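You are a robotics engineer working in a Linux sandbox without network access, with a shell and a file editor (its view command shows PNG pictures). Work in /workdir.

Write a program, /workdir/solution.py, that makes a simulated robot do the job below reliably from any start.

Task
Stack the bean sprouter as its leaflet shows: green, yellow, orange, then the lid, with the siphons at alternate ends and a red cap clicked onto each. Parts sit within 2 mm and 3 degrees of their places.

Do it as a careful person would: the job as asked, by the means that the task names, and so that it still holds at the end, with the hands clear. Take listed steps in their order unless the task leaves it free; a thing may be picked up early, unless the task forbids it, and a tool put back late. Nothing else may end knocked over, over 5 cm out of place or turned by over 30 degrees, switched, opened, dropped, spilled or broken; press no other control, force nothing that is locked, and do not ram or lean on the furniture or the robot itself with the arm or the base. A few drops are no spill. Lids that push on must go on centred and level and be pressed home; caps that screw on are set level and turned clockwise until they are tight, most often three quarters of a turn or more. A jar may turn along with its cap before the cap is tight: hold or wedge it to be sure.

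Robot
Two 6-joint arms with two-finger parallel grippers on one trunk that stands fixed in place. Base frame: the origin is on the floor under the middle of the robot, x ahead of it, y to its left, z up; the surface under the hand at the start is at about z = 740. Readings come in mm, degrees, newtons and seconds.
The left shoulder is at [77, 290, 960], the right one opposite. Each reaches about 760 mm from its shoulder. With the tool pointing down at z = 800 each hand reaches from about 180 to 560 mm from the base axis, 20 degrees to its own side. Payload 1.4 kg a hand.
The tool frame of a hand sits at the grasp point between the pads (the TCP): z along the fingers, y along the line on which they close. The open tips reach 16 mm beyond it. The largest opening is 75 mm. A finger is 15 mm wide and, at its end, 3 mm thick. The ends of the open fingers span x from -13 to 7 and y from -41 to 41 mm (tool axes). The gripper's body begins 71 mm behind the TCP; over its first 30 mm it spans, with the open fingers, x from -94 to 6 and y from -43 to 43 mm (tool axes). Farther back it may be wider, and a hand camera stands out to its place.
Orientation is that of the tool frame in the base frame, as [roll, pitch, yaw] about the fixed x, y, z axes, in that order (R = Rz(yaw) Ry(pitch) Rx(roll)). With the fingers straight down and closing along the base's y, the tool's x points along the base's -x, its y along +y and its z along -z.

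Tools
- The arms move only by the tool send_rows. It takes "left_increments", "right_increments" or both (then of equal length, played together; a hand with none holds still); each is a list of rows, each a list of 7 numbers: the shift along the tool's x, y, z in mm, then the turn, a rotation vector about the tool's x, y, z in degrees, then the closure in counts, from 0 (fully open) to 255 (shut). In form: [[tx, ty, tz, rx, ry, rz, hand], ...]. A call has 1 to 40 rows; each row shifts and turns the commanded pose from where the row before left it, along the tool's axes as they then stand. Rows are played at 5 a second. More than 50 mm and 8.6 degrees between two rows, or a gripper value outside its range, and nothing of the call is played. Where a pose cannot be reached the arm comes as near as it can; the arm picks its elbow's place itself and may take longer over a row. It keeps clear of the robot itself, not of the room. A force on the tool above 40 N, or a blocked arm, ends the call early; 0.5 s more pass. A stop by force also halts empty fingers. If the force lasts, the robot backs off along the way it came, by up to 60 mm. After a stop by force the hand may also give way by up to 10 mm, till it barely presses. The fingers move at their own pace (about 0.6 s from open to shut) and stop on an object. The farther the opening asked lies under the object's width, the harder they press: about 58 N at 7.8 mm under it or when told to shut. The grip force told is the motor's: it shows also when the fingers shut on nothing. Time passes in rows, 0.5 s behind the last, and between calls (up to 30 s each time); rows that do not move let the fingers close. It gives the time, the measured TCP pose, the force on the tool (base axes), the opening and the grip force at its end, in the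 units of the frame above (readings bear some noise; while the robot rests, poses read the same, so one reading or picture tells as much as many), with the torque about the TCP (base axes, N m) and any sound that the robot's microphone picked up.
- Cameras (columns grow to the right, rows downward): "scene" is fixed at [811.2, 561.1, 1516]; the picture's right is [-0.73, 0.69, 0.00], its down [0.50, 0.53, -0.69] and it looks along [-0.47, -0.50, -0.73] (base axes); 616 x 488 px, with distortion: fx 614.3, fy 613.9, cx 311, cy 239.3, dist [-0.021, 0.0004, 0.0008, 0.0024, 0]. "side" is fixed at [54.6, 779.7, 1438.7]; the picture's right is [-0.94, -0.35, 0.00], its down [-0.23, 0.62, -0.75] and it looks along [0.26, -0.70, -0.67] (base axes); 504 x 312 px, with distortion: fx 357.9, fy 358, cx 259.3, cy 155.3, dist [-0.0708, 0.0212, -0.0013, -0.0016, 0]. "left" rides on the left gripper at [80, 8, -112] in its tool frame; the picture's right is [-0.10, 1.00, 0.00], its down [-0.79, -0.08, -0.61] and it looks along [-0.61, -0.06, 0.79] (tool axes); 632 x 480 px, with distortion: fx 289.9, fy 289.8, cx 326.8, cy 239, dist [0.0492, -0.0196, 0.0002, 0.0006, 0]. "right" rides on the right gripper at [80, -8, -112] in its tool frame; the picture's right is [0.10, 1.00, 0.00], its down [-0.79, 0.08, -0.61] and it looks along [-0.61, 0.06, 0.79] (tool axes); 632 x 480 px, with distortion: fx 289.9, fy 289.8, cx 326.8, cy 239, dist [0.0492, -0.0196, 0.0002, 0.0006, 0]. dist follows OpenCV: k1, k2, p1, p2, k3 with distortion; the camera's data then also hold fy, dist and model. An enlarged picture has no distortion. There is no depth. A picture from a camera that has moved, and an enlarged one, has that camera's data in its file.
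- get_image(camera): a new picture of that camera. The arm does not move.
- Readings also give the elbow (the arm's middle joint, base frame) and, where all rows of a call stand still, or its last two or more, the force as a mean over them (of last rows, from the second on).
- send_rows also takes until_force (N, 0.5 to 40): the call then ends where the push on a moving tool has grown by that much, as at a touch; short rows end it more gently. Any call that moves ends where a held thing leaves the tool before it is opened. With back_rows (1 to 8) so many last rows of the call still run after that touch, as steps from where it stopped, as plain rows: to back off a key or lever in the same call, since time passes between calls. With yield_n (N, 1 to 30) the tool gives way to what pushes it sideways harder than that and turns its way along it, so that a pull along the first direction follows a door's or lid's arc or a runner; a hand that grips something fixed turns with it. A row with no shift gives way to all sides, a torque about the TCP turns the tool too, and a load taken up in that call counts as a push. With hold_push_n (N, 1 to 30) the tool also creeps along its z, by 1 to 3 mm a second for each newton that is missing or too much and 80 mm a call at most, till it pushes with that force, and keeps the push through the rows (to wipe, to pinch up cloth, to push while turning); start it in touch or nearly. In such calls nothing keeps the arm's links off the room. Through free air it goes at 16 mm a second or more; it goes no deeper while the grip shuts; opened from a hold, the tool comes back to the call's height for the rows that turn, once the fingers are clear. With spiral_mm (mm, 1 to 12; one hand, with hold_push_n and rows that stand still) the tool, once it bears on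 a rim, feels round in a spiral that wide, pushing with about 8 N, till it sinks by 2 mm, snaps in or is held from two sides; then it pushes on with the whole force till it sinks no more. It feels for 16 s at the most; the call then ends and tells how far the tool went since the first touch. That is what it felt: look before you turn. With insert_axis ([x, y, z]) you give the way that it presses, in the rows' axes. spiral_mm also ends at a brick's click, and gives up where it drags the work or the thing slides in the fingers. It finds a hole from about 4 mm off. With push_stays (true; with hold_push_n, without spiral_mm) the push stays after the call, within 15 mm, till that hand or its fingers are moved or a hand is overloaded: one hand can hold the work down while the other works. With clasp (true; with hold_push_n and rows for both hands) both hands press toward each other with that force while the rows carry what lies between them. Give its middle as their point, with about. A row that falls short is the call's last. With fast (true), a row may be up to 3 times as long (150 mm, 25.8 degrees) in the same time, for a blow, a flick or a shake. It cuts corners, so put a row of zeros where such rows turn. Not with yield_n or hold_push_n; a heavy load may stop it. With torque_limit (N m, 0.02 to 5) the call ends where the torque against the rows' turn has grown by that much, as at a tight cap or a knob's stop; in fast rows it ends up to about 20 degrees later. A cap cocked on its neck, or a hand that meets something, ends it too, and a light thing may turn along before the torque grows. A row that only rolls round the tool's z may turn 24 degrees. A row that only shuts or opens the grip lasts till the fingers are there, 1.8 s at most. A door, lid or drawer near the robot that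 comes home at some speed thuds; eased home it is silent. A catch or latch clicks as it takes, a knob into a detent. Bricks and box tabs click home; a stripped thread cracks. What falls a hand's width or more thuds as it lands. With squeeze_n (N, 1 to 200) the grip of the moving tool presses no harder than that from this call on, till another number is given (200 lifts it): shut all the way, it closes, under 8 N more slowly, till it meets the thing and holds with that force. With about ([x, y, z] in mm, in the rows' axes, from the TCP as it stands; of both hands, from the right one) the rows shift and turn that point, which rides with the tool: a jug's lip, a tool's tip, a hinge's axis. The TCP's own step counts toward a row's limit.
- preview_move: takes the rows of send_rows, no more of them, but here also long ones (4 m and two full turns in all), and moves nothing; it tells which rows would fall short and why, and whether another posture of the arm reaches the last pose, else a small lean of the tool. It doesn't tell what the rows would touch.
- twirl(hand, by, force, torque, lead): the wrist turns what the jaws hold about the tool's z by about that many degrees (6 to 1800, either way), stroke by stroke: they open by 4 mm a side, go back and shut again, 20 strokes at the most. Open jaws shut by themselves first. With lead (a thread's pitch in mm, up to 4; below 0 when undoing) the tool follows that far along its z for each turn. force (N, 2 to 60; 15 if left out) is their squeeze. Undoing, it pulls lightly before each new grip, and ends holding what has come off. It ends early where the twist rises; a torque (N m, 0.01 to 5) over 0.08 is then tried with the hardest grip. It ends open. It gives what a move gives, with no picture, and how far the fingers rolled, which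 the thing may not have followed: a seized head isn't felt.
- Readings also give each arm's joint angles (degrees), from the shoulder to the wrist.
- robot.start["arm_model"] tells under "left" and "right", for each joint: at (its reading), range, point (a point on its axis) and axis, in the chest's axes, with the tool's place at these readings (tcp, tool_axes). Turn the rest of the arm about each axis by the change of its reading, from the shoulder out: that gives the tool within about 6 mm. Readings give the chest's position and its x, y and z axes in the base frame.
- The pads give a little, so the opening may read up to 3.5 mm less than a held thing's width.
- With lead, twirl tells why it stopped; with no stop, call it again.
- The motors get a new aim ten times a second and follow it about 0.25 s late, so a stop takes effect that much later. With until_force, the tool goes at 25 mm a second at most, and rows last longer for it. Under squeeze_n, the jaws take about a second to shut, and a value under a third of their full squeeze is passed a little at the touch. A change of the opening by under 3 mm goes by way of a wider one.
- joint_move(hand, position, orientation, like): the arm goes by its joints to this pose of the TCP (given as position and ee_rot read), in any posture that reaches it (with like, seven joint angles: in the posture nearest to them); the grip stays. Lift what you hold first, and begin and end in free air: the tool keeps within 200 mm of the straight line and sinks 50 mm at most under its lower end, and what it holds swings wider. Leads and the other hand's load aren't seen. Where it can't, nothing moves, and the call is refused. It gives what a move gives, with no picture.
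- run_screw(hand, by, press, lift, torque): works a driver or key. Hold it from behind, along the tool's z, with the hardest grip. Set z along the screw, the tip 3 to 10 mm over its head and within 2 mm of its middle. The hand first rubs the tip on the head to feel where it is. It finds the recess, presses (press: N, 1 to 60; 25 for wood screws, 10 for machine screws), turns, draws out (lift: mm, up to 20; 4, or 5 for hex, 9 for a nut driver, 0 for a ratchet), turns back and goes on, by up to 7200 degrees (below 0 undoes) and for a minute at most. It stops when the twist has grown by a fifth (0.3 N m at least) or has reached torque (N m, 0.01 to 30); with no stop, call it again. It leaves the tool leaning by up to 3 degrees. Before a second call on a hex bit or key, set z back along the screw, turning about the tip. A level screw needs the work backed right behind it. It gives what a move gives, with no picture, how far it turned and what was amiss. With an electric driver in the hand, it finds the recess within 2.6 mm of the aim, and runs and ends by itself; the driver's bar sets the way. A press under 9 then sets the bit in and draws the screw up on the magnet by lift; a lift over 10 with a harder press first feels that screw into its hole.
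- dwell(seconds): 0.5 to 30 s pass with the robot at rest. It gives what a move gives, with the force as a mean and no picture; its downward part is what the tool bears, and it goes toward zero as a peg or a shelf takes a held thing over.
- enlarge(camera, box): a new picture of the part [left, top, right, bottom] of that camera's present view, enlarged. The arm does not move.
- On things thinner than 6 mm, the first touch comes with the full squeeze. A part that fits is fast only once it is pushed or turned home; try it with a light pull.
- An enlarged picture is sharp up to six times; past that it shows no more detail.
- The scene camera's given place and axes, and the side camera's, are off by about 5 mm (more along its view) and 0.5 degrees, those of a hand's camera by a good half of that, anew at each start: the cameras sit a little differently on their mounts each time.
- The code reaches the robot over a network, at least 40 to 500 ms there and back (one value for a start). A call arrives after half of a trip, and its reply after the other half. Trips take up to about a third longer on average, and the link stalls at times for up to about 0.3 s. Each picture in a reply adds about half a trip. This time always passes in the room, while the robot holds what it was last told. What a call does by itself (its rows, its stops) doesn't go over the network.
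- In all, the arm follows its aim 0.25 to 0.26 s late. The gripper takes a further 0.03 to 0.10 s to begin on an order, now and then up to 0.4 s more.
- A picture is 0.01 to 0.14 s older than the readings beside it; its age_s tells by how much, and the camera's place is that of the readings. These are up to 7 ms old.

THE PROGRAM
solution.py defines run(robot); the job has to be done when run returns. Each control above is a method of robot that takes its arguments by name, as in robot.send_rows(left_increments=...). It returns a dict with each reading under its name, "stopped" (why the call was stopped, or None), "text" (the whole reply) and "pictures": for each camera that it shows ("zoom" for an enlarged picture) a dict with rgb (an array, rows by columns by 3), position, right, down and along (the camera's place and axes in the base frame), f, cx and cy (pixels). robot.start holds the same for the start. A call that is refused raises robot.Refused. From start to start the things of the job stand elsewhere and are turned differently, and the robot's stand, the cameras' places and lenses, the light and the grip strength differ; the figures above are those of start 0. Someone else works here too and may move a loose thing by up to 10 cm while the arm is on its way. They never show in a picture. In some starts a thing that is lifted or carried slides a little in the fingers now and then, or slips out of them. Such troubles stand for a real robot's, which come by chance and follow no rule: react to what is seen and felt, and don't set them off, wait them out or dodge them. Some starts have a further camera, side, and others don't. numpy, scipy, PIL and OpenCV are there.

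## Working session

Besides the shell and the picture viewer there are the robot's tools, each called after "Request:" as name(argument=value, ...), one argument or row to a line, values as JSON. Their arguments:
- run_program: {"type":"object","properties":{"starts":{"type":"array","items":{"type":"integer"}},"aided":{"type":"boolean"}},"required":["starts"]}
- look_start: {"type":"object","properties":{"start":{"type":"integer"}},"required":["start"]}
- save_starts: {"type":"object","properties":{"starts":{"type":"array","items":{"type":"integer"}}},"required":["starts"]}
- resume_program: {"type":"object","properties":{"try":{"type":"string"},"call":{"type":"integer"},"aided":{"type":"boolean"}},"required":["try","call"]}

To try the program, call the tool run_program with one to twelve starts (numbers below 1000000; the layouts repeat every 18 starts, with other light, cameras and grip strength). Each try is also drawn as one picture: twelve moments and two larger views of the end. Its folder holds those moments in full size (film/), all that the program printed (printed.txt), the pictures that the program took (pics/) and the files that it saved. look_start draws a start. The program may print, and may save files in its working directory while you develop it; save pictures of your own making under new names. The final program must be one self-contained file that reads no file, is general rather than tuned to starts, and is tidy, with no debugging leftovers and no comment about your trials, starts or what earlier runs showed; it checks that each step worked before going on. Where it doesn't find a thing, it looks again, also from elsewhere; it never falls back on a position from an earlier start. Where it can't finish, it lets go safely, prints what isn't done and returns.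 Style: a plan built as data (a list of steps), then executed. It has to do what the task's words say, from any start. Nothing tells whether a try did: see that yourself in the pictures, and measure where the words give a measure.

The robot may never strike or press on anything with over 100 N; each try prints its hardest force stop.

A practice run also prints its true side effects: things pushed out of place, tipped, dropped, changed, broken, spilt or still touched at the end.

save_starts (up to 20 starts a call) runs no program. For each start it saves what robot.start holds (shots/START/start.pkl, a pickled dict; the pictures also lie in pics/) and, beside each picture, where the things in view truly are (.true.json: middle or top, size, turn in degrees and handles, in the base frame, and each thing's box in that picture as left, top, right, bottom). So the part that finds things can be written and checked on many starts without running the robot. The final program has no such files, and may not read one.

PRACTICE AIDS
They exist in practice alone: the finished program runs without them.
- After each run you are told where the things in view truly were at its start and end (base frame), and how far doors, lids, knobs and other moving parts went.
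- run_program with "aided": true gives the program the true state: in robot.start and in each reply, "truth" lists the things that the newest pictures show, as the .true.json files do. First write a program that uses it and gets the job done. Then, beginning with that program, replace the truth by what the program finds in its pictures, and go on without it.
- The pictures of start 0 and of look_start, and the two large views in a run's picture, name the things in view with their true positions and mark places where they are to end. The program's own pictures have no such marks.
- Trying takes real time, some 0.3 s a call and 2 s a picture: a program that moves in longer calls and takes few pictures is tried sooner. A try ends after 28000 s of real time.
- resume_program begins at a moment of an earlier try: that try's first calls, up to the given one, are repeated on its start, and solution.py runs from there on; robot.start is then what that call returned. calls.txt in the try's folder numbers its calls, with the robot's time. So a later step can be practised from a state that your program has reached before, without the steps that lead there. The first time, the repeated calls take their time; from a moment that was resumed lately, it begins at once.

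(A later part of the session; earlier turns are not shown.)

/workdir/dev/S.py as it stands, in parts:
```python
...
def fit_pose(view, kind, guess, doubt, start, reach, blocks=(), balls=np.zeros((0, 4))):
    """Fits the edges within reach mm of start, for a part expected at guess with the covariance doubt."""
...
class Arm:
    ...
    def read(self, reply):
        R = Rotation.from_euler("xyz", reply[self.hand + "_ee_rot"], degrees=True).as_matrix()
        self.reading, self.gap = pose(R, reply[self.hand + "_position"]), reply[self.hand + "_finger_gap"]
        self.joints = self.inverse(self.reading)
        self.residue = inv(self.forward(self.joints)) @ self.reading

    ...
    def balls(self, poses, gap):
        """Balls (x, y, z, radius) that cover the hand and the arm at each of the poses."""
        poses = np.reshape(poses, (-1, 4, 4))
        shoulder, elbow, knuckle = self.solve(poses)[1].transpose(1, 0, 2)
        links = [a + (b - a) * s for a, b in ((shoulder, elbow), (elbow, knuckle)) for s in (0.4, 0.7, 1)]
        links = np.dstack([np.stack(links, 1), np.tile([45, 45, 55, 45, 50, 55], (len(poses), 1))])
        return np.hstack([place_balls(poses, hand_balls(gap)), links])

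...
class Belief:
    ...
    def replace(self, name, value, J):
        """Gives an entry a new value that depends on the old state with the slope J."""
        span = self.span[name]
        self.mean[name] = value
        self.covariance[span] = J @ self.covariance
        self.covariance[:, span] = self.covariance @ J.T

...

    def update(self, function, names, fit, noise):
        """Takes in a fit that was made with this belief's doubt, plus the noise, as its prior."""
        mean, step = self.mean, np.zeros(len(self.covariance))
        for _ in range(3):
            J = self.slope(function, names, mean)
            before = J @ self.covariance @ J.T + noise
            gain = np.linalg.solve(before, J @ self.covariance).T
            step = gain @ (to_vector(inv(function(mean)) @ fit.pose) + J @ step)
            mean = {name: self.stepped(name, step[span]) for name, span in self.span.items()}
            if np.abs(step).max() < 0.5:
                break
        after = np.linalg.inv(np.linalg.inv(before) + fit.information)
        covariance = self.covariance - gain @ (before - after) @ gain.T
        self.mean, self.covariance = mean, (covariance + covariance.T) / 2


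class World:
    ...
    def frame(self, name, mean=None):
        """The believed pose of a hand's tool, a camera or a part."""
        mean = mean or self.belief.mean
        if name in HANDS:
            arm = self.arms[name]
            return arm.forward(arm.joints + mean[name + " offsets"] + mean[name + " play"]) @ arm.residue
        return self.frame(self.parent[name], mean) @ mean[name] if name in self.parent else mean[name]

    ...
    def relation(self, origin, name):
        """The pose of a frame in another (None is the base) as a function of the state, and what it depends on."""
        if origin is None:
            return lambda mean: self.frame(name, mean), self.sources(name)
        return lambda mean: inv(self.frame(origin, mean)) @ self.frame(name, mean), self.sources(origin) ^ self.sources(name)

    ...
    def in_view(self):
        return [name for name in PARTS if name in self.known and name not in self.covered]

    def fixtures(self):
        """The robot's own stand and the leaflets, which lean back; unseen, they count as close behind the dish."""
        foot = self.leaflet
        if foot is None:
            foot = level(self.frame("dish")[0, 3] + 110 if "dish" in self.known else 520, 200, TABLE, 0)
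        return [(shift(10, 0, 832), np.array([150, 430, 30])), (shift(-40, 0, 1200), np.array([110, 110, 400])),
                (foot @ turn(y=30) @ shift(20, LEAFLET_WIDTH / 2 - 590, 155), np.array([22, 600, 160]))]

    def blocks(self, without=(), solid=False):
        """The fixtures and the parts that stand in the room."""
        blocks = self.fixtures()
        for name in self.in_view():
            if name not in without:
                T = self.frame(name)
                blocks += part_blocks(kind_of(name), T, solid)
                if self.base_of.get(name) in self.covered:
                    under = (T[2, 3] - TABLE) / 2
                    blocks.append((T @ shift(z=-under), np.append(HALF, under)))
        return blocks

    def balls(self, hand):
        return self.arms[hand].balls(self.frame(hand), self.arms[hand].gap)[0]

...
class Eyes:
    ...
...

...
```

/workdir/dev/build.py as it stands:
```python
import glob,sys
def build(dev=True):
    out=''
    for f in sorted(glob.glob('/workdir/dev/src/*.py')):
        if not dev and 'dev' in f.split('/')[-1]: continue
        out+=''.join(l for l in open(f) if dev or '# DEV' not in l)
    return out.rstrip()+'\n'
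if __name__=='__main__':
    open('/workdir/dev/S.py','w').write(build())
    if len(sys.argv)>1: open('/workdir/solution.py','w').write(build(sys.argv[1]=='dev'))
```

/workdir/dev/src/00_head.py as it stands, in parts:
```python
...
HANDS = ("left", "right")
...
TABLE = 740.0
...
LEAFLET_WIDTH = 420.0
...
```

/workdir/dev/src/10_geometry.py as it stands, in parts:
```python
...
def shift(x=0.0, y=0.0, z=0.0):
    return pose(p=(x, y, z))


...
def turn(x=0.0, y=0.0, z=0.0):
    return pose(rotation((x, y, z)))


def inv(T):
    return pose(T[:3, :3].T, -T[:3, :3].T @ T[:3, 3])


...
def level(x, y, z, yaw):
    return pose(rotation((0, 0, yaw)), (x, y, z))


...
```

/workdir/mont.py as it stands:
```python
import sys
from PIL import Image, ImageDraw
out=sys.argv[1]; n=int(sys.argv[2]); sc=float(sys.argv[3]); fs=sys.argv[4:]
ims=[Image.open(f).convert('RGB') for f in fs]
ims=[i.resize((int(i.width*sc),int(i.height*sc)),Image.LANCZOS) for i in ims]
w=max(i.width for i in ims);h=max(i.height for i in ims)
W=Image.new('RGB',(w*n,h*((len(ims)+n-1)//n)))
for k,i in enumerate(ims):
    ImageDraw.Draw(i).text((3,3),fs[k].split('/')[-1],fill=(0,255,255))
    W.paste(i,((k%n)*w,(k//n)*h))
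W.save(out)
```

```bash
            view = View(self.robot.get_image(camera=camera)["pictures"][camera], camera)
        else:
            size = share * lens.size
            corner = np.clip((low + high - size) / 2, 0, lens.size - size)
            box = [int(value) for value in (*corner, *(corner + size))]
            view = View(self.robot.enlarge(camera=camera, box=box)["pictures"]["zoom"], camera)
        view.pose = lens.pose
        if camera in HANDS:
            for hull in finger_hulls(self.world.arms[camera].gap):
                view.hide(apply(self.world.frame(camera), hull), 1.0)
        return view

    def around(self, name, T=None):
        T = self.world.frame(name) if T is None else T
        return apply(T, corners(kind_of(name), 10))

    def find_fingers(self, hand):
        """Learns how the hand's camera sits from where it sees the open fingers."""
        view = self.take(hand)
        view.hidden[:] = 0
        relation = self.world.relation(hand + " camera", hand)
        T = self.world.frame(hand)
        fit = fit_pose(view, "fingers", T, self.world.belief.doubt(*relation) + self.NOISE, T, 8)
        if fit.support > 0.7:
            self.world.belief.update(*relation, fit, self.NOISE)

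    def screens(self, camera, name):
        """The blocks and balls that may hide a part from a camera."""
        return self.world.blocks([name]), np.vstack([self.world.balls(hand) for hand in HANDS if hand != camera])

    def match(self, view, name, start=None, reach=None, slack=0.0):
        world = self.world
        view.pose, guess = world.frame(view.camera + " camera"), world.frame(name)
        doubt = world.belief.doubt(*world.relation(view.camera + " camera", name)) + self.NOISE + slack
        reach = reach or min(1.5 + 2.5 * math.sqrt(np.trace(doubt[:3, :3])), 20)
        start = guess if start is None else start
        return fit_pose(view, kind_of(name), guess, doubt, start, reach, *self.screens(view.camera, name))

    def accept(self, view, name, fit):
        self.world.belief.update(*self.world.relation(view.camera + " camera", name), fit, self.NOISE)
        view.pose = self.world.frame(view.camera + " camera")

    def track(self, view, name):
        """Whether a part is seen about where it is believed to be; None if the view can't tell."""
        if view is None or (kind_of(name) == "cap" and view.scale(self.world.frame(name)[:3, 3]) < 1.0):
            return None
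        fit = self.match(view, name)
        if fit.seen < 0.2:
            return None
        if fit.support < 0.6 or fit.surprise > 5:
            sigmas = (4, 4, 6, 6) if name in self.world.parent else (7, 0.3, 0.3, 5)
            slack = self.world.slack(name, *sigmas)
            loose = self.match(view, name, slack=slack)
            if loose.support < 0.7 or loose.seen < 0.35 or loose.surprise > 5:
                return False if fit.seen > 0.5 else None
            self.world.belief.loosen(name, slack)
            fit = loose
        self.accept(view, name, fit)
        return True

    def look(self, cameras, names):
        """Looks closely at parts and returns those that some camera has seen."""
        seen = set()
        for camera, caps in itertools.product(cameras, (False, True)):
            group = [name for name in names if (kind_of(name) == "cap") == caps]
            if group:
                view = self.take(camera, np.vstack([self.around(name) for name in group]))
                seen |= {name for name in group if self.track(view, name)}
        return seen

    def aimed(self, view):
        """Whether it is known well enough which way the camera looks."""
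        doubt = self.world.belief.doubt(*self.world.relation(None, view.camera + " camera"))
        return np.trace(doubt[3:5, 3:5]) < 2.5

    def scan(self, camera):
        """Checks the known parts in a whole picture and looks for the others; returns the verdicts on the known."""
        world, view, verdicts = self.world, self.take(camera), {}
        for name in PARTS:
            aimed = self.aimed(view)
            if name in world.covered or not (aimed or name in TRAYS):
                continue
            if name in world.known and aimed:
                verdicts[name] = self.track(view, name)
            elif name in world.known:
                self.recognise(view, name, box_candidates(view, name, world.frame(name)[2, 3]))
            elif name in CAPS:
                self.find_cap(view, name)
            else:
                heights = [world.frame(name)[2, 3]] if name in world.base_of else [TABLE]
                self.recognise(view, name, [T for z in heights for T in box_candidates(view, name, z)])
        if world.leaflet is None and self.aimed(view):
            foot, score = leaflet_foot(view)
            log("leaflet", camera, round(score, 2), None if foot is None else foot[:2, 3])  # DEV
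            world.leaflet = foot if score > 0.78 else None
        return verdicts

    def vacant(self, name, T):
        """Whether a part could be at T, for all that is known of the others."""
        others = [other for other in self.world.in_view() if other != name and (other in CAPS) == (name in CAPS)]
        return all(norm(self.world.frame(other)[:3, 3] - T[:3, 3]) > (13 if name in CAPS else 30) for other in others)

    def recognise(self, view, name, guesses):
        """Takes the guess that an enlarged picture bears out, if there is one."""
        world, new = self.world, name not in self.world.known
        former = world.belief.mean.get(name)
        for guess in guesses:
            if not self.vacant(name, guess):
                continue
            if former is not None and guess[:3, 0] @ former[:3, 0] < 0:
                guess = guess @ turn(z=180)
            if new:
                world.belief.set(name, guess, spread(40, 40, 0.2, 0.15, 0.15, 15))
            fit = self.match(view, name, guess, 14)
            if fit.support < 0.4 or fit.seen < 0.45:
                continue
            close = self.take(view.camera, self.around(name, fit.pose))
            fit = self.match(close, name, fit.pose, 5)
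            if fit.support < 0.72 or fit.seen < 0.45 or fit.surprise > 5:
                continue
            if new and name in TRAYS and name not in world.base_of:
                lead = siphon_contrast(close, fit.pose) - siphon_contrast(close, fit.pose @ turn(z=180))
                log("siphon", name, round(lead, 2))  # DEV
                if abs(lead) < 0.3:
                    continue
                if lead < 0:
                    world.belief.mean[name] = guess @ turn(z=180)
                    fit = self.match(close, name, fit.pose @ turn(z=180), 2)
            self.accept(close, name, fit)
            world.known.add(name)
            view.pose = close.pose
            return
        if new and former is not None:
            world.belief.mean[name] = former

    def find_cap(self, view, name):
        world = self.world
        spots = [(view.on_plane(pixel, TABLE + TOP["cap"] / 2), area) for pixel, area in red_spots(view)]
        for middle, area in sorted(spots, key=lambda spot: norm(spot[0][:2] - (300, 100))):
            guess = level(*middle[:2], TABLE, 0)
            if not (90 < area / view.scale(middle) ** 2 < 700 and self.vacant(name, guess)):
                continue
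            if min(norm(middle[:2] - arm.base[:2]) for arm in world.arms.values()) > 650:
                continue
            world.belief.set(name, guess, spread(40, 40, 0.2, 0.2, 0.2, 1))
            close = self.take(view.camera, self.around(name))
            fit = self.match(close, name, guess, 4)
            if fit.support > 0.8 and fit.seen > 0.7:
                self.accept(close, name, fit)
                world.known.add(name)
                return

EOF
cat > dev/src/60_motion.py <<'EOF'

# ------------------------------------------------------------------- moving

def other(hand):
    return HANDS[hand == "left"]


class Mover:
    """Brings the tools to true poses by ways that keep clear of everything known."""

    def __init__(self, robot, world):
        self.robot, self.world = robot, world
        self.heard = ""
        self.stations = {hand: self.station_poses(arm) for hand, arm in world.arms.items()}

    def rows(self, hand, readings):
        arm = self.world.arms[hand]
        closure = round(255 * (1 - arm.opening / OPEN))
        return [[*map(float, to_vector(inv(a) @ b)), closure] for a, b in zip([arm.reading] + readings, readings)]

    def play(self, hand, readings, **options):
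        """Moves through poses as the arm reads them; returns why it was stopped, if it was."""
        rows = self.rows(hand, readings)
        for first in range(0, len(rows), 40):
            reply = self.robot.send_rows(**{hand + "_increments": rows[first:first + 40]}, **options)
            self.world.note(reply)
            self.heard += str(reply.get("heard") or "")
            self.check_load(hand)
            if reply["stopped"]:
                return reply["stopped"]
        return None

    def check_load(self, hand):
        name, arm = self.world.load(hand), self.world.arms[hand]
        if name and arm.gap < 0.45 * GRIPS[kind_of(name)].holding:
            self.world.attach(name, None)
            self.world.known.discard(name)
            raise Trouble(f"{name} has left the fingers")

    def readings(self, hand, poses):
        return [self.world.arms[hand].bent(T, -self.world.offsets(hand)) for T in poses]

    def follow(self, hand, poses):
        stopped = self.play(hand, self.readings(hand, poses))
        if stopped:
            raise Trouble(f"the {hand} hand was stopped: {stopped}")
        if norm(self.world.frame(hand)[:3, 3] - poses[-1][:3, 3]) > 20:
            raise Trouble(f"the {hand} hand fell short")

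    def line(self, hand, T, step=12.0):
        self.follow(hand, straight(self.world.frame(hand), T, step))

    def press(self, hand, T, force):
        """Moves toward T until something pushes back; returns whether something did."""
        return bool(self.play(hand, self.readings(hand, straight(self.world.frame(hand), T, 3.0)), until_force=force))

    def settle(self, hand, T, tolerance=0.5):
        """Repeats a short move until the readings have got there, as friction holds the joints back."""
        arm, (target,) = self.world.arms[hand], self.readings(hand, [T])
        for _ in range(5):
            miss = arm.reading[:3, 3] - target[:3, 3]
            if norm(miss * (1, 1, 0.5)) < tolerance and norm(rotvec(inv(arm.reading) @ target)) < tolerance:
                return
            if self.play(hand, straight(arm.reading, target, 8.0)):
                raise Trouble(f"the {hand} hand met something")

    def grip(self, hand, opening):
        arm = self.world.arms[hand]
        arm.opening = opening
        self.play(hand, [arm.reading])

    def swept(self, hand, poses):
        """The balls of an arm and its load at each pose."""
        world, arm, poses = self.world, self.world.arms[hand], np.asarray(poses)
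        balls, name = arm.balls(poses, max(arm.gap, arm.opening)), world.load(hand)
        if name:
            return np.hstack([balls, place_balls(poses @ world.belief.mean[name], part_balls(kind_of(name)))])
        return balls

    def routes(self, hand, A, B, floor):
        """Ways from A to B, the low and direct ones first."""
        arm = self.world.arms[hand]
        options = itertools.product(range(0, 200, 20), (0, 60, 130, 200))
        for rise, pull in sorted(options, key=lambda option: option[0] + option[1] / 2):
            z = max(min(A[2, 3], B[2, 3]), floor) + rise
            a, b = (shift(z=max(z - T[2, 3], 0)) @ T for T in (A, B))
            c, d = (shift(*unit(arm.base[:2] - T[:2, 3]) * np.clip(norm(arm.base[:2] - T[:2, 3]) - 220, 0, pull)) @ T
                    for T in (a, b))
            legs = [straight(A, a, 20), straight(a, c, 25), arm.arc(c, d), straight(d, b, 25), straight(b, B, 20)]
            yield [T for leg in legs for T in leg + leg[-1:]]

    def travel(self, hand, goal):
        world, start, name = self.world, self.world.frame(hand), self.world.load(hand)
        blocks, neighbour = world.blocks([name], solid=True), world.balls(other(hand))
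        hanging = start[2, 3] - self.swept(hand, [start])[0, :, 2].min()
        floor = TABLE + hanging + (40 if name in CAPS else 70)
        best, most = None, 0.0
        for poses in self.routes(hand, start, goal, floor):
            if world.margin(hand, poses).min() < min(world.margin(hand, [start, goal]).min(), 2) - 1:
                continue
            balls = self.swept(hand, [start] + poses)
            room = np.minimum(clearance(balls, blocks), ball_clearance(balls, neighbour) - 5)
            share = room.min() + 12 - min(room[0], room[-1], 12)
            if share > most + 0.5 and self.playable(hand, poses):
                best, most = poses, share
            if most > 11:
                break
        if most < 5:
            raise Trouble(f"no clear way for the {hand} hand")
        self.follow(hand, best)

    def playable(self, hand, poses):
        """Asks the robot whether the arm gets through the poses without meeting the robot itself."""
        rows = self.rows(hand, self.readings(hand, poses[::-1][::1 + len(poses) // 20][::-1]))
        return "fall short" not in self.robot.preview_move(**{hand + "_increments": rows})["text"]

    @staticmethod
    def station_poses(arm):
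        options = itertools.product(range(-72, 73, 12), (200, 260, 320, 380, 440), (150, 210, 270), range(-75, 76, 25),
                                    (0, 20, 40))
        return np.array([hand_pose(apply(level(*arm.base[:2], TABLE, bearing), (radius, 0, height)), bearing + swing, lean)
                         for bearing, radius, height, swing, lean in options])

    def watch(self, hand, point, avoid=None, screen=None):
        """Brings a hand to where its camera sees a point past the balls screen, clear of the balls avoid."""
        world = self.world
        now = world.frame(hand)
        poses = np.concatenate([[now], self.stations[hand]])
        cameras = poses @ world.belief.mean[hand + " camera"]
        x, y, z = np.einsum("nji,nj->in", cameras[:, :3, :3], point - cameras[:, :3, 3])
        distance, z = np.sqrt(x * x + y * y + z * z), np.maximum(z, 1)
        cost = np.abs(distance - 290) + 500 * (ramp(np.abs(x / z), 0.3, 1.3) + ramp(np.abs(y / z + 0.47), 0.08, 0.5))
        cost += 40 + 0.08 * norm(poses[:, :3, 3] - now[:3, 3], axis=1) + 1e4 * (world.margin(hand, poses) < 6)
        cost[0] -= 40
        blocks, neighbour = world.blocks(solid=True), world.balls(other(hand))
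        avoid = neighbour if avoid is None else np.vstack([neighbour, avoid])
        probes = point + np.array([(0, 0, 0), (50, 0, 0), (-50, 0, 0), (0, 50, 0), (0, -50, 0)])
        choices = []
        for i in np.argsort(cost)[:np.sum(cost < 1e4)]:
            balls = self.swept(hand, poses[i:i + 1])
            if ball_clearance(balls, avoid)[0] > 25 and clearance(balls, blocks)[0] > 30:
                sight = 1 if screen is None else in_sight(cameras[i, :3, 3], probes, [], screen).mean()
                choices.append((cost[i] + 250 * (1 - sight), i))
            if len(choices) == 40:
                break
        for _, i in sorted(choices)[:8]:
            try:
                return None if i == 0 else self.travel(hand, poses[i])
            except Trouble:
                continue
        raise Trouble(f"no place for the {hand} hand to watch from")

EOF
cat >> dev/src/10_geometry.py <<'EOF'

def straight(A, B, step):
    """Poses after A up to B, at most step mm and a few degrees apart."""
    count = math.ceil(max(norm(B[:3, 3] - A[:3, 3]) / step, norm(rotvec(inv(A) @ B)) / 5) - 1e-3)
    return [between(A, B, (i + 1) / count) for i in range(count)]

EOF
cat > dev/src/70_planner.py <<'EOF'

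# ----------------------------------------------------------------- planning

Move = namedtuple("Move", "cost name hand grasp base seat")


def grasps(kind):
    """Tool poses in a part's frame, and how much each is disliked."""
    if kind == "cap":
        holds = [((0, 0, 15), yaw, 0.0) for yaw in range(0, 360, 15)]
    elif kind == "lid":
        holds = [((0, 0, 24), yaw, 0.0) for yaw in (0, 180)]
    else:
        x, y = HALF - WALL / 2
        holds = [hold for side, way, offset in itertools.product((-1, 1), (0, 180), (0, -22, 22))
                 for hold in (((offset, side * y, 29), way, abs(offset) / 25),
                              ((side * x, offset, 29), way + 90, 0.5 + 0.1 * side + abs(offset) / 25))]
    options = list(itertools.product(holds, (0, 10, 20, 30, -10)))
    poses = [hand_pose(point, yaw, lean) @ shift(1.5, 0, -8) for (point, yaw, _), lean in options]
    return np.array(poses), np.array([dislike + (lean / 22) ** 2 for (_, _, dislike), lean in options])


def seats(kind, base):
    """The poses that a part may have on its base."""
    if kind == "cap":
        return [level(*SIPHON[:2], CAP_SEAT, yaw) for yaw in range(0, 360, 15)]
    yaws = (180,) if kind in TRAYS and base in TRAYS else (0, 180)
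    return [level(0, 0, TOP[base] - FOOT, yaw) for yaw in yaws]


class Planner:
    """Chooses the hand and the grasp, and a place to set a part down where one grasp won't do."""

    def __init__(self, world):
        self.world = world
        self.grasps = {kind: grasps(kind) for kind in GRIPS}
        self.failed = []
        self.ground = None

    def costs(self, kind, T, blocks, opening):
        """For each hand and grasp, how tight it is for the joints and the fingers with the part at T."""
        poses = T @ self.grasps[kind][0]
        both = np.stack([poses, shift(z=GRIPS[kind].hover) @ poses])
        near = [(B, half) for B, half in blocks if norm(B[:3, 3] - T[:3, 3]) < norm(half) + 260]
        near += [(shift(z=TABLE - 106), np.array([2e3, 2e3, 100]))]
        costs = np.full((2, len(poses)), np.inf)
        for cost, hand in zip(costs, HANDS):
            margin = self.world.margin(hand, both).min(0)
            able = margin > 3
            if able.any():
                room = clearance(self.world.arms[hand].balls(both[:, able], opening), near).reshape(2, -1).min(0)
                tight = 3 * ramp(margin[able], 25, 3) ** 3 + 3 * ramp(room, 14, 2) ** 2
                reach = norm(poses[able, :2, 3] - self.world.arms[hand].base[:2], axis=1)
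                cost[able] = np.where(room > 2, tight + reach / 1000, np.inf)
            for failed in self.failed:
                cost += 1.5 * (norm((poses - failed)[:, :3] * (60, 60, 60, 1), axis=(1, 2)) < 25)
        return costs

    def best(self, name, picking, placing, base, seat):
        total = picking + placing + self.grasps[kind_of(name)][1]
        hand, grasp = np.unravel_index(np.argmin(total), total.shape)
        return Move(total[hand, grasp], name, HANDS[hand], self.grasps[kind_of(name)][0][grasp], base, seat)

    def direct(self, names, base, below, options):
        """The best move of one of the parts to one of the seats on a base at below, and what placing costs."""
        kind = kind_of(names[0])
        blocks = self.world.blocks(names)
        placings = [self.costs(kind, below @ seat, blocks, GRIPS[kind].loose) for seat in options]
        moves = [self.best(name, picking, placing, base, seat)
                 for name, picking in zip(names, map(self.picking, names)) for seat, placing in zip(options, placings)]
        return min(moves, key=lambda move: move.cost), np.min(placings, 0)

    def picking(self, name):
        kind = kind_of(name)
        return self.costs(kind, self.world.frame(name), self.world.blocks([name]), GRIPS[kind].wide)

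    def first_seat(self):
        """Which way round the first tray goes, so that all three are easiest to place."""
        def effort(seat):
            below, total = self.world.frame("dish"), 0.0
            for name, base in zip(TRAYS, ("dish",) + TRAYS):
                seat = seat if base == "dish" else seats(name, base)[0]
                total += min(self.direct([name], base, below, [seat])[0].cost, 9)
                below = below @ seat
            return total
        return min(seats(TRAYS[0], "dish"), key=effort)

    def note_ground(self):
        """Where the parts stand, and between them, there is free table."""
        points = np.vstack([apply(self.world.frame(name), corners(kind_of(name))) for name in self.world.in_view()])
        self.ground = cv2.convexHull(points[:, :2].astype(np.float32))

    def free_places(self, name):
        """Level poses on the table where a part has room, the nearest first."""
        kind, T = kind_of(name), self.world.frame(name)
        steps, yaws = range(-450, 451, 25), (0,) if kind == "cap" else range(0, 360, 30)
        places = np.array([level(T[0, 3] + x, T[1, 3] + y, TABLE, yaw_of(T) + yaw)
                           for x, y in sorted(itertools.product(steps, steps), key=norm)
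                           if cv2.pointPolygonTest(self.ground, (T[0, 3] + x, T[1, 3] + y), True) > 45 for yaw in yaws])
        blocks = self.world.blocks([name], solid=True) + [(shift(60, 0, TABLE), np.array([100, 500, 100]))]
        return places[clearance(place_balls(places, part_balls(kind)), blocks) > 10]

    def plan(self, names, base, options):
        move, placing = self.direct(names, base, self.world.frame(base), options)
        if move.cost < 7:
            return move
        for name in names:
            kind, blocks, picking = kind_of(name), self.world.blocks([name]), self.picking(name)
            places = self.free_places(name)
            for T in list(places[:12]) + list(places[12::1 + 6 * (len(places) // 900)]):
                there = self.costs(kind, T, blocks, GRIPS[kind].wide)
                first, second = self.best(name, picking, there, None, T), self.best(name, there, placing, base, None)
                cost = 3 + 0.7 * (first.cost + second.cost)
                if cost < move.cost:
                    move = first._replace(cost=cost)
        if math.isinf(move.cost):
            raise Trouble(f"no grasp brings {names[0]} to its place")
        return move

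EOF
cat > dev/src/80_job.py <<'EOF'

# ------------------------------------------------------------------ the job

class Job:
    def __init__(self, robot):
        self.world = World(robot.start)
        self.eyes = Eyes(robot, self.world)
        self.mover = Mover(robot, self.world)
        self.planner = Planner(self.world)
        self.refused = robot.Refused

    def search(self, names, near):
        """Looks for parts from where the hands are, and then from elsewhere."""
        world = self.world

        def missing():
            return [name for name in names if name not in world.known and (name != "leaflet" or world.leaflet is None)]

        grid = [np.array([x, y, TABLE]) for x in (270, 430, 590) for y in (-300, -120, 60, 240, 420)]
        looks = [None] + sorted([near] + grid, key=lambda point: norm(point - near))
        for point in looks:
            hands = HANDS if point is None else sorted(HANDS, key=lambda hand: norm(point - world.arms[hand].base))[:1]
            try:
                if point is not None:
                    self.mover.watch(hands[0], point)
            except Trouble:
                continue
            for camera in self.eyes.fixed + list(hands):
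                self.eyes.scan(camera)
            log("missing", missing())  # DEV
            if not missing():
                return
        if missing() != ["leaflet"]:
            raise Trouble("can't find " + ", ".join(missing()))

    def survey(self):
        for hand in HANDS:
            self.eyes.find_fingers(hand)
        self.search(PARTS + ("leaflet",), np.array([450, 60, TABLE]))
        self.planner.note_ground()

    def refresh(self):
        """Finds again what is no longer where it was."""
        world = self.world
        verdicts = [self.eyes.scan(camera) for camera in HANDS + ("scene",)]
        doubted = [name for name in world.in_view() if not any(verdict.get(name) for verdict in verdicts)
                   and any(verdict.get(name) is False for verdict in verdicts)]
        world.known -= {name for name in doubted if not self.eyes.look(self.eyes.lenses, [name])}
        for name in PARTS:
            if name not in world.known:
                self.search([name], world.frame(name)[:3, 3])

    def expect(self, cameras, names):
        """Looks at parts; what isn't seen has to be searched for."""
        lost = set(names) - self.eyes.look(cameras, names)
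        lost -= self.eyes.look([camera for camera in self.eyes.lenses if camera not in cameras], lost)
        if lost:
            self.world.known -= lost - set(self.world.parent)
            raise Trouble(" and ".join(sorted(lost)) + " not seen where expected")

    def goal(self, move):
        return move.seat if move.base is None else self.world.frame(move.base) @ move.seat

    def make_room(self, move):
        """The idle hand goes where it is out of the way and sees the place."""
        world, arm, hover = self.world, self.world.arms[move.hand], shift(z=60)
        pick, place = world.frame(move.name) @ move.grasp, self.goal(move) @ move.grasp
        way = [pick, place] + arm.arc(world.frame(move.hand), hover @ pick) + arm.arc(hover @ pick, hover @ place)
        balls = arm.balls(way, OPEN)
        point = (self.goal(move) if move.base is None else world.frame(move.base))[:3, 3] + (0, 0, 45)
        self.mover.watch(other(move.hand), point, balls.reshape(-1, 4), balls[1])

    def pick(self, move):
        world, mover, name, hand = self.world, self.mover, move.name, move.hand
        grip, planned = GRIPS[kind_of(name)], world.frame(name)
        world.arms[hand].opening = grip.wide
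        mover.travel(hand, shift(z=grip.hover) @ planned @ move.grasp)
        for height in (grip.hover - 10, 0):
            self.expect([hand], [name])
            if norm(to_vector(inv(planned) @ world.frame(name))) > 14:
                raise Trouble(f"{name} has moved")
            target = shift(z=height) @ world.frame(name) @ move.grasp
            if height == 0 and mover.press(hand, target, 12):
                raise Trouble(f"the fingers met something on their way to {name}")
            mover.settle(hand, target, 1.0)
        self.expect([hand], [name])
        miss = to_vector(inv(world.frame(hand)) @ world.frame(name) @ move.grasp)
        log("grasp miss", miss)  # DEV
        if norm(miss) > 7:
            raise Trouble(f"{name} has moved")
        mover.settle(hand, world.frame(name) @ move.grasp, 1.2)
        mover.grip(hand, 0)
        world.loosen(name, 1.5, 0.4, 1, 1.5)
        if abs(world.arms[hand].gap - grip.holding) > 1.6:
            raise Trouble(f"the fingers have not closed on {name}")
        self.eyes.look([hand], [name])
        world.attach(name, hand)
        self.lift(hand)
        world.loosen(name, 0.4, 0.4 if name in CAPS else 2, 1.5, 0.5)
        self.expect([hand], [name])

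    def lift(self, hand):
        """Raises a load, first drawing it out from under what overhangs it."""
        world, name, start = self.world, self.world.load(hand), self.world.frame(hand)

        def way(offset):
            low, out = shift(z=7) @ start, shift(*offset, 7) @ start
            top = shift(*offset, GRIPS[kind_of(name)].hover + 15) @ start
            return straight(start, low, 4) + [low] + straight(low, out, 8) + [out] + straight(out, top, 10)

        def merit(offset):
            room = clearance(self.mover.swept(hand, way(offset)), world.blocks([name])).min()
            return min(room, 7) - norm(offset) / 15

        offsets = itertools.product((0, 15, 30, 45, -15), (0, -15, 15))
        self.mover.follow(hand, way(max(offsets, key=merit)))

    def miss(self, move):
        """The held part's pose in its goal's frame; a cap's turn doesn't count."""
        T = inv(self.goal(move)) @ self.world.frame(move.name)
        return T @ turn(z=-yaw_of(T)) if move.name in CAPS else T

    def aim(self, move, height):
        """The tool pose that has the held part so high above its goal."""
        T = self.world.frame(move.name)
        return self.goal(move) @ shift(z=height) @ inv(self.miss(move)) @ inv(self.goal(move)) @ self.world.frame(move.hand)

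    def place(self, move):
        world, mover, name, hand = self.world, self.mover, move.name, move.hand
        grip, names = GRIPS[kind_of(name)], [move.base, name] if move.base else [name]
        entry = 0 if move.base is None else SIPHON[2] - CAP_SEAT if name in CAPS else FOOT
        cameras = [hand, other(hand), "scene"]
        if move.base:
            self.expect(cameras[1:], [move.base])
        mover.travel(hand, shift(z=grip.hover) @ self.goal(move) @ inv(world.belief.mean[name]))
        self.expect(cameras, names)
        for _ in range(3):
            mover.settle(hand, self.aim(move, entry + 10), 1.0)
            for _ in range(7):
                world.loosen(name, 0.15, 0.15, 0.2, 0.1)
                self.expect(cameras, names)
                miss = to_vector(self.miss(move))
                log("miss", miss)  # DEV
                if norm(miss[:2]) < 0.6 and abs(miss[5]) < 0.5 and miss[2] < entry + 6:
                    break
                mover.settle(hand, self.aim(move, entry + 3.5), 0.4)
            if self.seat(move, cameras, names):
                return self.release(hand)
            mover.line(hand, shift(z=entry + 10) @ world.frame(hand), 5)
        raise Trouble(f"{name} doesn't go into its place")

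    def seat(self, move, cameras, names):
        """Lowers the held part and tells whether it has gone all the way."""
        world, mover = self.world, self.mover
        clicks = move.name in CAPS and move.base is not None
        mover.heard = ""
        depth = self.miss(move)[2, 3] + (6 if clicks else 2)
        mover.press(move.hand, shift(z=-depth) @ world.frame(move.hand), 14)
        for name in names:
            world.loosen(name, *((0.7, 1.0, 1.0, 0.7) if name == move.name else (0.7, 0, 0, 0.5)))
        self.eyes.look(cameras, names[::-1])
        miss = self.miss(move)
        log("seat", to_vector(miss), mover.heard)  # DEV
        return bool(mover.heard) and miss[2, 3] < 4 if clicks else miss[2, 3] < 3 or move.base is None

    def release(self, hand):
        world, name = self.world, self.world.load(hand)
        grip = GRIPS[kind_of(name)]
        world.attach(name, None)
        world.loosen(name, 1.5, 1.5, 1.5, 1.5)
        self.mover.grip(hand, grip.loose)
        self.mover.line(hand, shift(z=grip.hover + 4) @ world.frame(hand))

    def sits(self, name, base):
        """Whether the pictures show a part in its place on the base."""
        self.world.loosen(base, 0.5, 0, 0, 0.3)
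        if name not in self.eyes.look(HANDS + ("scene",), [name, base]):
            return False
        T = inv(self.world.frame(base)) @ self.world.frame(name)
        miss = min((to_vector(inv(seat) @ T) for seat in seats(kind_of(name), base)), key=norm)
        log("sits", name, miss)  # DEV
        return norm(miss[:2]) < 2 and abs(miss[2]) < 2 and (name in CAPS or norm(miss[3:]) < 2)

    def recover(self):
        """Sets down what is held and draws the hands back."""
        world = self.world
        for hand in HANDS:
            name = world.load(hand)
            if name:
                self.release(hand)
            elif clearance(world.balls(hand), world.blocks(solid=True)) < 8 or world.frame(hand)[2, 3] < TABLE + 65:
                self.mover.grip(hand, max(world.arms[hand].opening, 26))
                self.mover.line(hand, shift(z=40) @ world.frame(hand))

    def attempt(self, step):
        world = self.world
        self.refresh()
        names = [name for name in PARTS if kind_of(name) == step.part and name not in world.base_of]
        options = [self.planner.first_seat()] if step.base == "dish" else seats(step.part, step.base)
        move = self.planner.plan(names, step.base, options)
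        log_move(self, move)  # DEV
        self.make_room(move)
        self.pick(move)
        self.place(move)
        if move.base is None:
            return False
        if not self.sits(move.name, move.base):
            raise Trouble(f"{move.name} doesn't sit on {move.base}")
        world.base_of[move.name] = move.base
        world.covered.add(move.name if move.name in CAPS else move.base)
        return True

    def perform(self, step):
        for _ in range(ATTEMPTS):
            try:
                self.recover()
                if self.attempt(step):
                    return
            except (Trouble, self.refused) as trouble:
                print(f"{step.part} onto {step.base}: {trouble}")
        raise Trouble("too many attempts")


def run(robot):
    robot = spy(robot)  # DEV
    job, remaining = Job(robot), list(PLAN)
    DEVS["job"] = job  # DEV
    try:
        job.survey()
        while remaining:
            job.perform(remaining[0])
            remaining.pop(0)
    except (Trouble, robot.Refused) as trouble:
        print(f"Giving up: {trouble}")
    for step in remaining:
        print(f"Not done: {step.part} onto {step.base}")
    if not remaining:
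        print("The sprouter is stacked.")

EOF
cat > dev/src/90_dev.py <<'EOF'

import os as _os, time as _time, pickle as _pickle
np.set_printoptions(precision=1, suppress=True, linewidth=200)
DEVS = {"n": 0, "t": 0.0, "truth": {}, "file": None, "fit": 0, "t0": _time.time()}
_NAMES = {'green seed tray': 'green', 'yellow seed tray': 'yellow', 'orange seed tray': 'orange', 'sprouter drip dish': 'dish', 'sprouter lid': 'lid', 'siphon cap': 'cap'}


def log(*a):
    if DEVS["file"]:
        print(f"[{DEVS['n']} {DEVS['t']:.0f}s {_time.time() - DEVS['t0']:.0f}r]", *a, file=DEVS["file"], flush=True)


def _truth(kind, T):
    ts = [t for t in DEVS["truth"] or [] if _NAMES.get(t['name']) == kind]
    if not ts:
        return ""
    c = apply(T, (0, 0, (32 if kind == 'lid' else TOP[kind]) / 2))
    t = min(ts, key=lambda t: norm(c - t['centre']))
    return f"true {t['centre']} {t['yaw']} tilt {t.get('tilt')} err {c - t['centre']}"


class spy:
    def __init__(self, robot):
        self.r, self.start, self.Refused = robot, robot.start, robot.Refused
        DEVS["file"] = open("log.txt", "w"); _os.makedirs("fits", exist_ok=True)
        import builtins
        globals()["print"] = lambda *a, **k: (builtins.print(*a, **k), None if k else log("PRINT", *a))

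    def __getattr__(self, key):
        def call(**kw):
            DEVS["n"] += 1
            r = getattr(self.r, key)(**kw)
            DEVS["t"] = r.get("time_s", DEVS["t"]); DEVS["truth"] = r.get("truth") or DEVS["truth"]
            if key == "send_rows":
                h = [h for h in HANDS if h + "_increments" in kw][0]
                log("  rows", h, len(kw[h + "_increments"]), np.array(r[h + "_position"]), "F", np.array(r[h + "_ft_force"]), "gap", r[h + "_finger_gap"], r["stopped"] or "", r.get("heard") or "",
                    *[l for l in r["text"].split("\n") if "short" in l])
            if key == "preview_move" and "short" in r["text"]:
                log("  preview", r["text"][:250].replace("\n", " "))
            return r
        return call


def log_move(job, m):
    w = job.world
    a, b = w.frame(m.name) @ m.grasp, job.goal(m) @ m.grasp
    log("MOVE", m.name, m.hand, "cost", round(m.cost, 1), "base", m.base, "grasp", m.grasp[:3, 3], "lean", round(180 - tilt_of(m.grasp)),
        "q", w.arms[m.hand].inverse(a).round(), w.arms[m.hand].inverse(b).round(), "to", job.goal(m)[:3, 3], "off", w.offsets(m.hand))


_fit_pose = fit_pose


def fit_pose(view, kind, guess, doubt, start, reach, *rest):
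    f = _fit_pose(view, kind, guess, doubt, start, reach, *rest)
    if DEVS["file"] and f.seen > 0.15:
        DEVS["fit"] += 1
        n = DEVS["fit"]
        log(f"    fit#{n} {view.camera} {kind} sup {f.support:.2f} seen {f.seen:.2f} sur {f.surprise:.1f} sc {view.scale(f.pose[:3, 3]):.1f} d", to_vector(inv(guess) @ f.pose), _truth(kind, f.pose))
        if not hasattr(view, "file"):
            view.file = f"fits/{n}.jpg"
            cv2.imwrite(view.file, view.rgb[..., ::-1].astype(np.uint8), [1, 96, cv2.IMWRITE_JPEG_SAMPLING_FACTOR, cv2.IMWRITE_JPEG_SAMPLING_FACTOR_444])
        meta = {k: getattr(view, k) for k in ("camera", "size", "focal", "centre", "dist", "pose", "file")}
        _pickle.dump((meta, cv2.imencode(".png", view.hidden)[1], (kind, guess, doubt, start, reach, *rest), tuple(f), DEVS["truth"]), open(f"fits/{n}.pkl", "wb"))
    return f
EOF
cat >> dev/util.py <<'EOF'
def rundir(r): return sorted(glob.glob(f'/workdir/runs/{int(r):03d}_*'))[-1]
def loadfit(run,n):
    d=rundir(run); meta,hid,args,f,tr=pickle.load(open(f'{d}/fits/{n}.pkl','rb'))
    v=View.__new__(View); v.__dict__.update(meta); v.rgb=cv2.imread(d+'/'+meta['file'])[...,::-1].astype(np.float32); v.hidden=cv2.imdecode(hid,0); v.tones={}
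    return v,args,Fit(*f),tr
EOF
cat > dev/sf.py <<'EOF'
from util import *
ims=[]
for a in sys.argv[1:]:
    r,ns=a.split(':')
    for n in ns.split(','):
        v,args,f0,tr=loadfit(r,n); f=fit_pose(v,*args); im=draw(v)
        cv2.putText(im,f'{r}:{n} {v.camera} {args[0]} {f.support:.2f} {f.seen:.2f} {f.surprise:.1f}',(5,22),0,.7,(255,255,0),2); ims.append(im)
mont(ims,3 if len(ims)>4 else 2,sc=.75 if len(ims)>4 else 1)
EOF
sed -i 's/^ATTEMPTS = 10/ATTEMPTS = 3/' dev/src/00_head.py
python3 dev/build.py dev; python3 -c "import solution"
```

```text
(no output)
```

Request:
run_program(
  starts=[0],
  aided=true,
)

```text
start 0: the program ran to its end; ended at 85 s after 74 calls; force stops 0; side effects: none; picture: runs/008_start0/film.png
truly, at the start (base frame, mm): sprouter drip dish middle [411.0, 46.0, 763.0], turned 89.0 degrees; green seed tray middle [313.0, 353.0, 762.0], turned 70.0 degrees; yellow seed tray middle [489.0, -167.0, 762.0], turned 112.0 degrees; orange seed tray middle [542.0, 311.0, 762.0], turned -121.0 degrees; sprouter lid middle [301.0, -152.0, 756.0], turned 134.0 degrees; siphon cap middle [316.0, 200.0, 750.0], turned -49.0 degrees; siphon cap middle [266.0, 156.0, 750.0], turned 11.0 degrees; siphon cap middle [253.0, 108.0, 750.0], turned 77.0 degrees; cone disc middle [264.0, -375.0, 771.0], turned -90.0 degrees; cone disc middle [354.0, -375.0, 771.0], turned -90.0 degrees; red sealing ring middle [454.0, -370.0, 761.0], turned -90.0 degrees; cone disc middle [264.0, -470.0, 771.0], turned -90.0 degrees; cone disc middle [354.0, -470.0, 771.0], turned -90.0 degrees; sprouter leaflet middle [690.0, -30.0, 873.0], turned -91.0 degrees; drying board middle [364.0, -470.0, 760.0], turned -90.0 degrees; drum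 hood middle [454.0, -470.0, 777.0], turned -90.0 degrees
truly, at the end (base frame, mm): sprouter drip dish middle [411.0, 46.0, 763.0], turned 89.0 degrees; green seed tray middle [313.0, 353.0, 762.0], turned 70.0 degrees; yellow seed tray middle [489.0, -167.0, 762.0], turned 112.0 degrees; orange seed tray middle [542.0, 311.0, 762.0], turned -121.0 degrees; sprouter lid middle [301.0, -152.0, 756.0], turned 134.0 degrees; siphon cap middle [316.0, 200.0, 750.0], turned -49.0 degrees; siphon cap middle [266.0, 156.0, 750.0], turned 11.0 degrees; siphon cap middle [253.0, 108.0, 750.0], turned 77.0 degrees; red float middle [254.0, -780.0, 754.0], turned -90.0 degrees; cone disc middle [264.0, -565.0, 771.0], turned -90.0 degrees; white parting disc middle [354.0, -565.0, 781.0], turned -90.0 degrees; cone disc middle [264.0, -470.0, 771.0], turned -90.0 degrees; cone disc middle [264.0, -375.0, 771.0], turned -90.0 degrees; cone disc middle [354.0, -375.0, 771.0], turned -90.0 degrees; cone disc middle [354.0, -470.0, 771.0], turned -90.0 degrees; drum base middle [454.0, -570.0, 793.0], turned -90.0 degrees
Giving up: can't find yellow, dish, lid, cap 1, cap 2, cap 3, leaflet
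Not done: green onto dish
Not done: cap onto green
Not done: yellow onto green
Not done: cap onto yellow
Not done: orange onto yellow
Not done: cap onto orange
Not done: lid onto orange
```

```bash
cd /workdir; head -40 runs/008_start0/log.txt | cut -c1-200
```

```text
[1 0s 1r]     fit#1 left fingers sup 0.98 seen 1.00 sur 0.6 sc 2.1 d [-0.8 -0.6  0.4  0.1 -0.  -0.1] 
[2 0s 2r]     fit#2 right fingers sup 0.98 seen 1.00 sur 1.3 sc 2.1 d [ 0.7  1.5 -2.4 -0.3 -0.   0.1] 
[3 0s 3r]     fit#3 scene green sup 0.83 seen 1.00 sur 1.6 sc 0.7 d [ -5.4   8.2 -12.7  -0.1  -0.4   0.6] true [313.0, 353.0, 762.0] 70.0 tilt 0 err [  3.4  -1.4 -12.7]
[4 0s 4r]     fit#4 scene green sup 0.92 seen 1.00 sur 1.6 sc 2.2 d [ -5.1   7.9 -12.1   0.   -0.5   0.6] true [313.0, 353.0, 762.0] 70.0 tilt 0 err [  3.7  -1.3 -12.1]
[4 0s 4r] siphon green 0.95
[4 0s 5r] leaflet scene 0.29 [450.6 377. ]
[5 0s 6r]     fit#5 side orange sup 0.80 seen 0.52 sur 0.3 sc 0.4 d [-0.3 -4.2 -1.8  0.1 -0.1 -0.3] true [542.0, 311.0, 762.0] -121.0 tilt 0 err [-0.5  4.6 -1.8]
[6 0s 6r]     fit#6 side orange sup 0.85 seen 0.51 sur 0.3 sc 1.5 d [ 1.9 -4.2 -1.7 -0.  -0.1 -0.8] true [542.0, 311.0, 762.0] -121.0 tilt 0 err [ 0.5  6.5 -1.7]
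[6 0s 6r] siphon orange -1.1
[6 0s 7r]     fit#7 side orange sup 0.85 seen 0.51 sur 0.3 sc 1.5 d [-1.9  4.2 -1.7  0.   0.1 -0.9] true [542.0, 311.0, 762.0] -121.0 tilt 0 err [ 0.6  6.5 -1.7]
[6 0s 7r] leaflet side 0.29 [450.6 377. ]
[8 0s 10r] missing ['yellow', 'dish', 'lid', 'cap 1', 'cap 2', 'cap 3', 'leaflet']
[10 12s 13r]   rows left 26 [177.3 661.  949.7] F [-0.5 -3.  -1.9] gap 74.8  
[11 12s 15r] leaflet scene 0.29 [450.6 377. ]
[12 12s 17r] leaflet side 0.29 [450.6 377. ]
[13 12s 19r] missing ['yellow', 'dish', 'lid', 'cap 1', 'cap 2', 'cap 3', 'leaflet']
[14 12s 21r] leaflet scene 0.29 [450.6 377. ]
[15 12s 22r] leaflet side 0.29 [450.6 377. ]
[16 12s 24r] missing ['yellow', 'dish', 'lid', 'cap 1', 'cap 2', 'cap 3', 'leaflet']
[17 12s 26r] leaflet scene 0.29 [450.6 377. ]
[18 12s 28r] leaflet side 0.29 [450.6 377. ]
[19 12s 30r] missing ['yellow', 'dish', 'lid', 'cap 1', 'cap 2', 'cap 3', 'leaflet']
[21 22s 31r]   rows left 6 [177.9 662.5 951.1] F [0.7 2.  0.5] gap 74.8  
[22 22s 32r] leaflet scene 0.29 [450.6 377. ]
[23 22s 34r] leaflet side 0.29 [450.6 377. ]
[24 22s 36r] missing ['yellow', 'dish', 'lid', 'cap 1', 'cap 2', 'cap 3', 'leaflet']
[26 31s 40r]   rows right 26 [ 194.  -719.9 1009.9] F [-1.2  4.2 -1.6] gap 75.0  
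[27 31s 41r] leaflet scene 0.29 [450.6 377. ]
[28 31s 44r] leaflet side 0.29 [450.6 377. ]
[29 31s 46r] missing ['yellow', 'dish', 'lid', 'cap 1', 'cap 2', 'cap 3', 'leaflet']
[31 36s 47r]   rows left 6 [177.4 660.2 948.2] F [0.9 2.6 1.4] gap 74.8  
[32 36s 49r] leaflet scene 0.29 [450.6 377. ]
[33 36s 51r] leaflet side 0.29 [450.6 377. ]
[34 36s 53r] missing ['yellow', 'dish', 'lid', 'cap 1', 'cap 2', 'cap 3', 'leaflet']
[36 42s 54r]   rows right 6 [ 199.1 -717.8 1011.7] F [-0.1 -0.6  0.3] gap 75.0  
[37 42s 56r] leaflet scene 0.29 [450.6 377. ]
[38 42s 58r] leaflet side 0.29 [450.6 377. ]
[39 42s 60r] missing ['yellow', 'dish', 'lid', 'cap 1', 'cap 2', 'cap 3', 'leaflet']
[40 42s 62r] leaflet scene 0.29 [450.6 377. ]
[41 42s 63r] leaflet side 0.29 [450.6 377. ]
```

```bash
cd /workdir; cat > dev/ed.py <<'EOF'
import glob
def sub(a,b,n=1):
    hits=[f for f in sorted(glob.glob('/workdir/dev/src/*.py')) if a in open(f).read()]
    c=sum(open(f).read().count(a) for f in hits)
    assert c==n or (n==0 and c),(c,a)
    for f in hits:
        s=open(f).read(); open(f,'w').write(s.replace(a,b))
def span(a,b,new):
    hits=[f for f in sorted(glob.glob('/workdir/dev/src/*.py')) if a in open(f).read()]
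    assert len(hits)==1,(hits,a)
    s=open(hits[0]).read(); assert s.count(a)==1,a; i=s.index(a); j=s.index(b,i+1) if b else len(s)
    open(hits[0],'w').write(s[:i]+new+s[j:])
EOF
cd dev; python3 - <<'EOF'
from ed import *
sub('''def update(self, function, names, fit, noise):
        """Takes in a fit that was made''','''def update(self, function, names, fitted, information, noise):
        """Takes in a pose that was fitted''')
sub('inv(function(mean)) @ fit.pose)','inv(function(mean)) @ fitted)')
sub('np.linalg.inv(before) + fit.information','np.linalg.inv(before) + information')
sub('''        relation = self.world.relation(hand + " camera", hand)
        T = self.world.frame(hand)
        fit = fit_pose(view, "fingers", T, self.world.belief.doubt(*relation) + self.NOISE, T, 8)
        if fit.support > 0.7:
            self.world.belief.update(*relation, fit, self.NOISE)
''','''        T = self.world.frame(hand)
        fit = fit_pose(view, "fingers", T, self.doubt(view, hand), T, 8)
        if fit.support > 0.7:
            self.accept(view, hand, fit)

    def doubt(self, view, name):
        return self.world.belief.doubt(*self.world.relation(view.camera + " camera", name)) + self.NOISE
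''')
sub('''doubt = world.belief.doubt(*world.relation(view.camera + " camera", name)) + self.NOISE + slack''','doubt = self.doubt(view, name) + slack')
sub('''        self.world.belief.update(*self.world.relation(view.camera + " camera", name), fit, self.NOISE)
''','''        relation = self.world.relation(view.camera + " camera", name)
        self.world.belief.update(*relation, inv(view.pose) @ fit.pose, fit.information, self.NOISE)
''')
span('    def fixtures(self)','        for name in self.in_view():','''    def leaflet_block(self):
        """The leaflets lean back; while they haven't been seen, they count as close behind the dish."""
        foot = self.leaflet
        if foot is None:
            foot = level(self.frame("dish")[0, 3] + 110 if "dish" in self.known else 550, 200, TABLE, 0)
        return foot @ turn(y=30) @ shift(20, LEAFLET_WIDTH / 2 - 590, 155), np.array([22, 600, 160])

    def blocks(self, without=(), solid=False):
        """The leaflets, the robot's own stand and trunk, and the parts."""
        blocks = [self.leaflet_block(), (shift(10, 0, 832), np.array([150, 430, 30])),
                  (shift(-40, 0, 1200), np.array([110, 110, 400]))]
''')
sub('''        return self.world.blocks([name]), np.vstack([self.world.balls(hand) for hand in HANDS if hand != camera])''','''        blocks = self.world.blocks([name])[1 if self.world.leaflet is None else 0:]
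        return blocks, np.vstack([self.world.balls(hand) for hand in HANDS if hand != camera])''')
sub('np.argsort(cost)[:np.sum(cost < 1e4)]','np.argsort(cost)[:np.sum(cost < (450 if screen is None else 1e4))]')
EOF
cd ..; python3 dev/build.py dev; python3 mont.py pics/a.png 3 0.8 shots/{1,2,8,15}/pics/*scene.png shots/{2,15}/pics/*side.png
```

```text
(no output)
```

Request:
run_program(
  starts=[0],
  aided=true,
)

```text
start 0: the program ran to its end; ended at 110 s after 175 calls; force stops 0; side effects: none; picture: runs/009_start0/film.png
truly, at the start (base frame, mm): sprouter drip dish middle [411.0, 46.0, 763.0], turned 89.0 degrees; green seed tray middle [313.0, 353.0, 762.0], turned 70.0 degrees; yellow seed tray middle [489.0, -167.0, 762.0], turned 112.0 degrees; orange seed tray middle [542.0, 311.0, 762.0], turned -121.0 degrees; sprouter lid middle [301.0, -152.0, 756.0], turned 134.0 degrees; siphon cap middle [316.0, 200.0, 750.0], turned -49.0 degrees; siphon cap middle [266.0, 156.0, 750.0], turned 11.0 degrees; siphon cap middle [253.0, 108.0, 750.0], turned 77.0 degrees; cone disc middle [264.0, -375.0, 771.0], turned -90.0 degrees; cone disc middle [354.0, -375.0, 771.0], turned -90.0 degrees; red sealing ring middle [454.0, -370.0, 761.0], turned -90.0 degrees; cone disc middle [264.0, -470.0, 771.0], turned -90.0 degrees; cone disc middle [354.0, -470.0, 771.0], turned -90.0 degrees; sprouter leaflet middle [690.0, -30.0, 873.0], turned -91.0 degrees; drying board middle [364.0, -470.0, 760.0], turned -90.0 degrees; drum hood middle [454.0, -470.0, 777.0], turned -90.0 degrees
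truly, at the end (base frame, mm): sprouter drip dish middle [412.0, 46.0, 763.0], turned 89.0 degrees; green seed tray middle [412.0, 46.0, 800.0], turned -91.0 degrees; yellow seed tray middle [489.0, -167.0, 762.0], turned 112.0 degrees; orange seed tray middle [542.0, 311.0, 762.0], turned -121.0 degrees; sprouter lid middle [301.0, -152.0, 756.0], turned 134.0 degrees; siphon cap middle [316.0, 200.0, 750.0], turned -49.0 degrees; siphon cap middle [266.0, 156.0, 750.0], turned 11.0 degrees; siphon cap middle [253.0, 108.0, 750.0], turned 77.0 degrees; sprouter leaflet middle [690.0, -30.0, 873.0], turned -91.0 degrees; red sealing ring middle [454.0, -370.0, 761.0], turned -90.0 degrees; cone disc middle [354.0, -375.0, 771.0], turned -90.0 degrees; cone disc middle [264.0, -375.0, 771.0], turned -90.0 degrees; drum hood middle [454.0, -470.0, 777.0], turned -90.0 degrees; cone disc middle [354.0, -470.0, 771.0], turned -90.0 degrees; drying board middle [364.0, -470.0, 760.0], turned -90.0 degrees; cone disc middle [264.0, -470.0, 771.0], turned -90.0 degrees
green onto dish: no clear way for the left hand
green onto dish: the left hand fell short
green onto dish: the left hand fell short
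Giving up: too many attempts
Not done: green onto dish
Not done: cap onto green
Not done: yellow onto green
Not done: cap onto yellow
Not done: orange onto yellow
Not done: cap onto orange
Not done: lid onto orange
```

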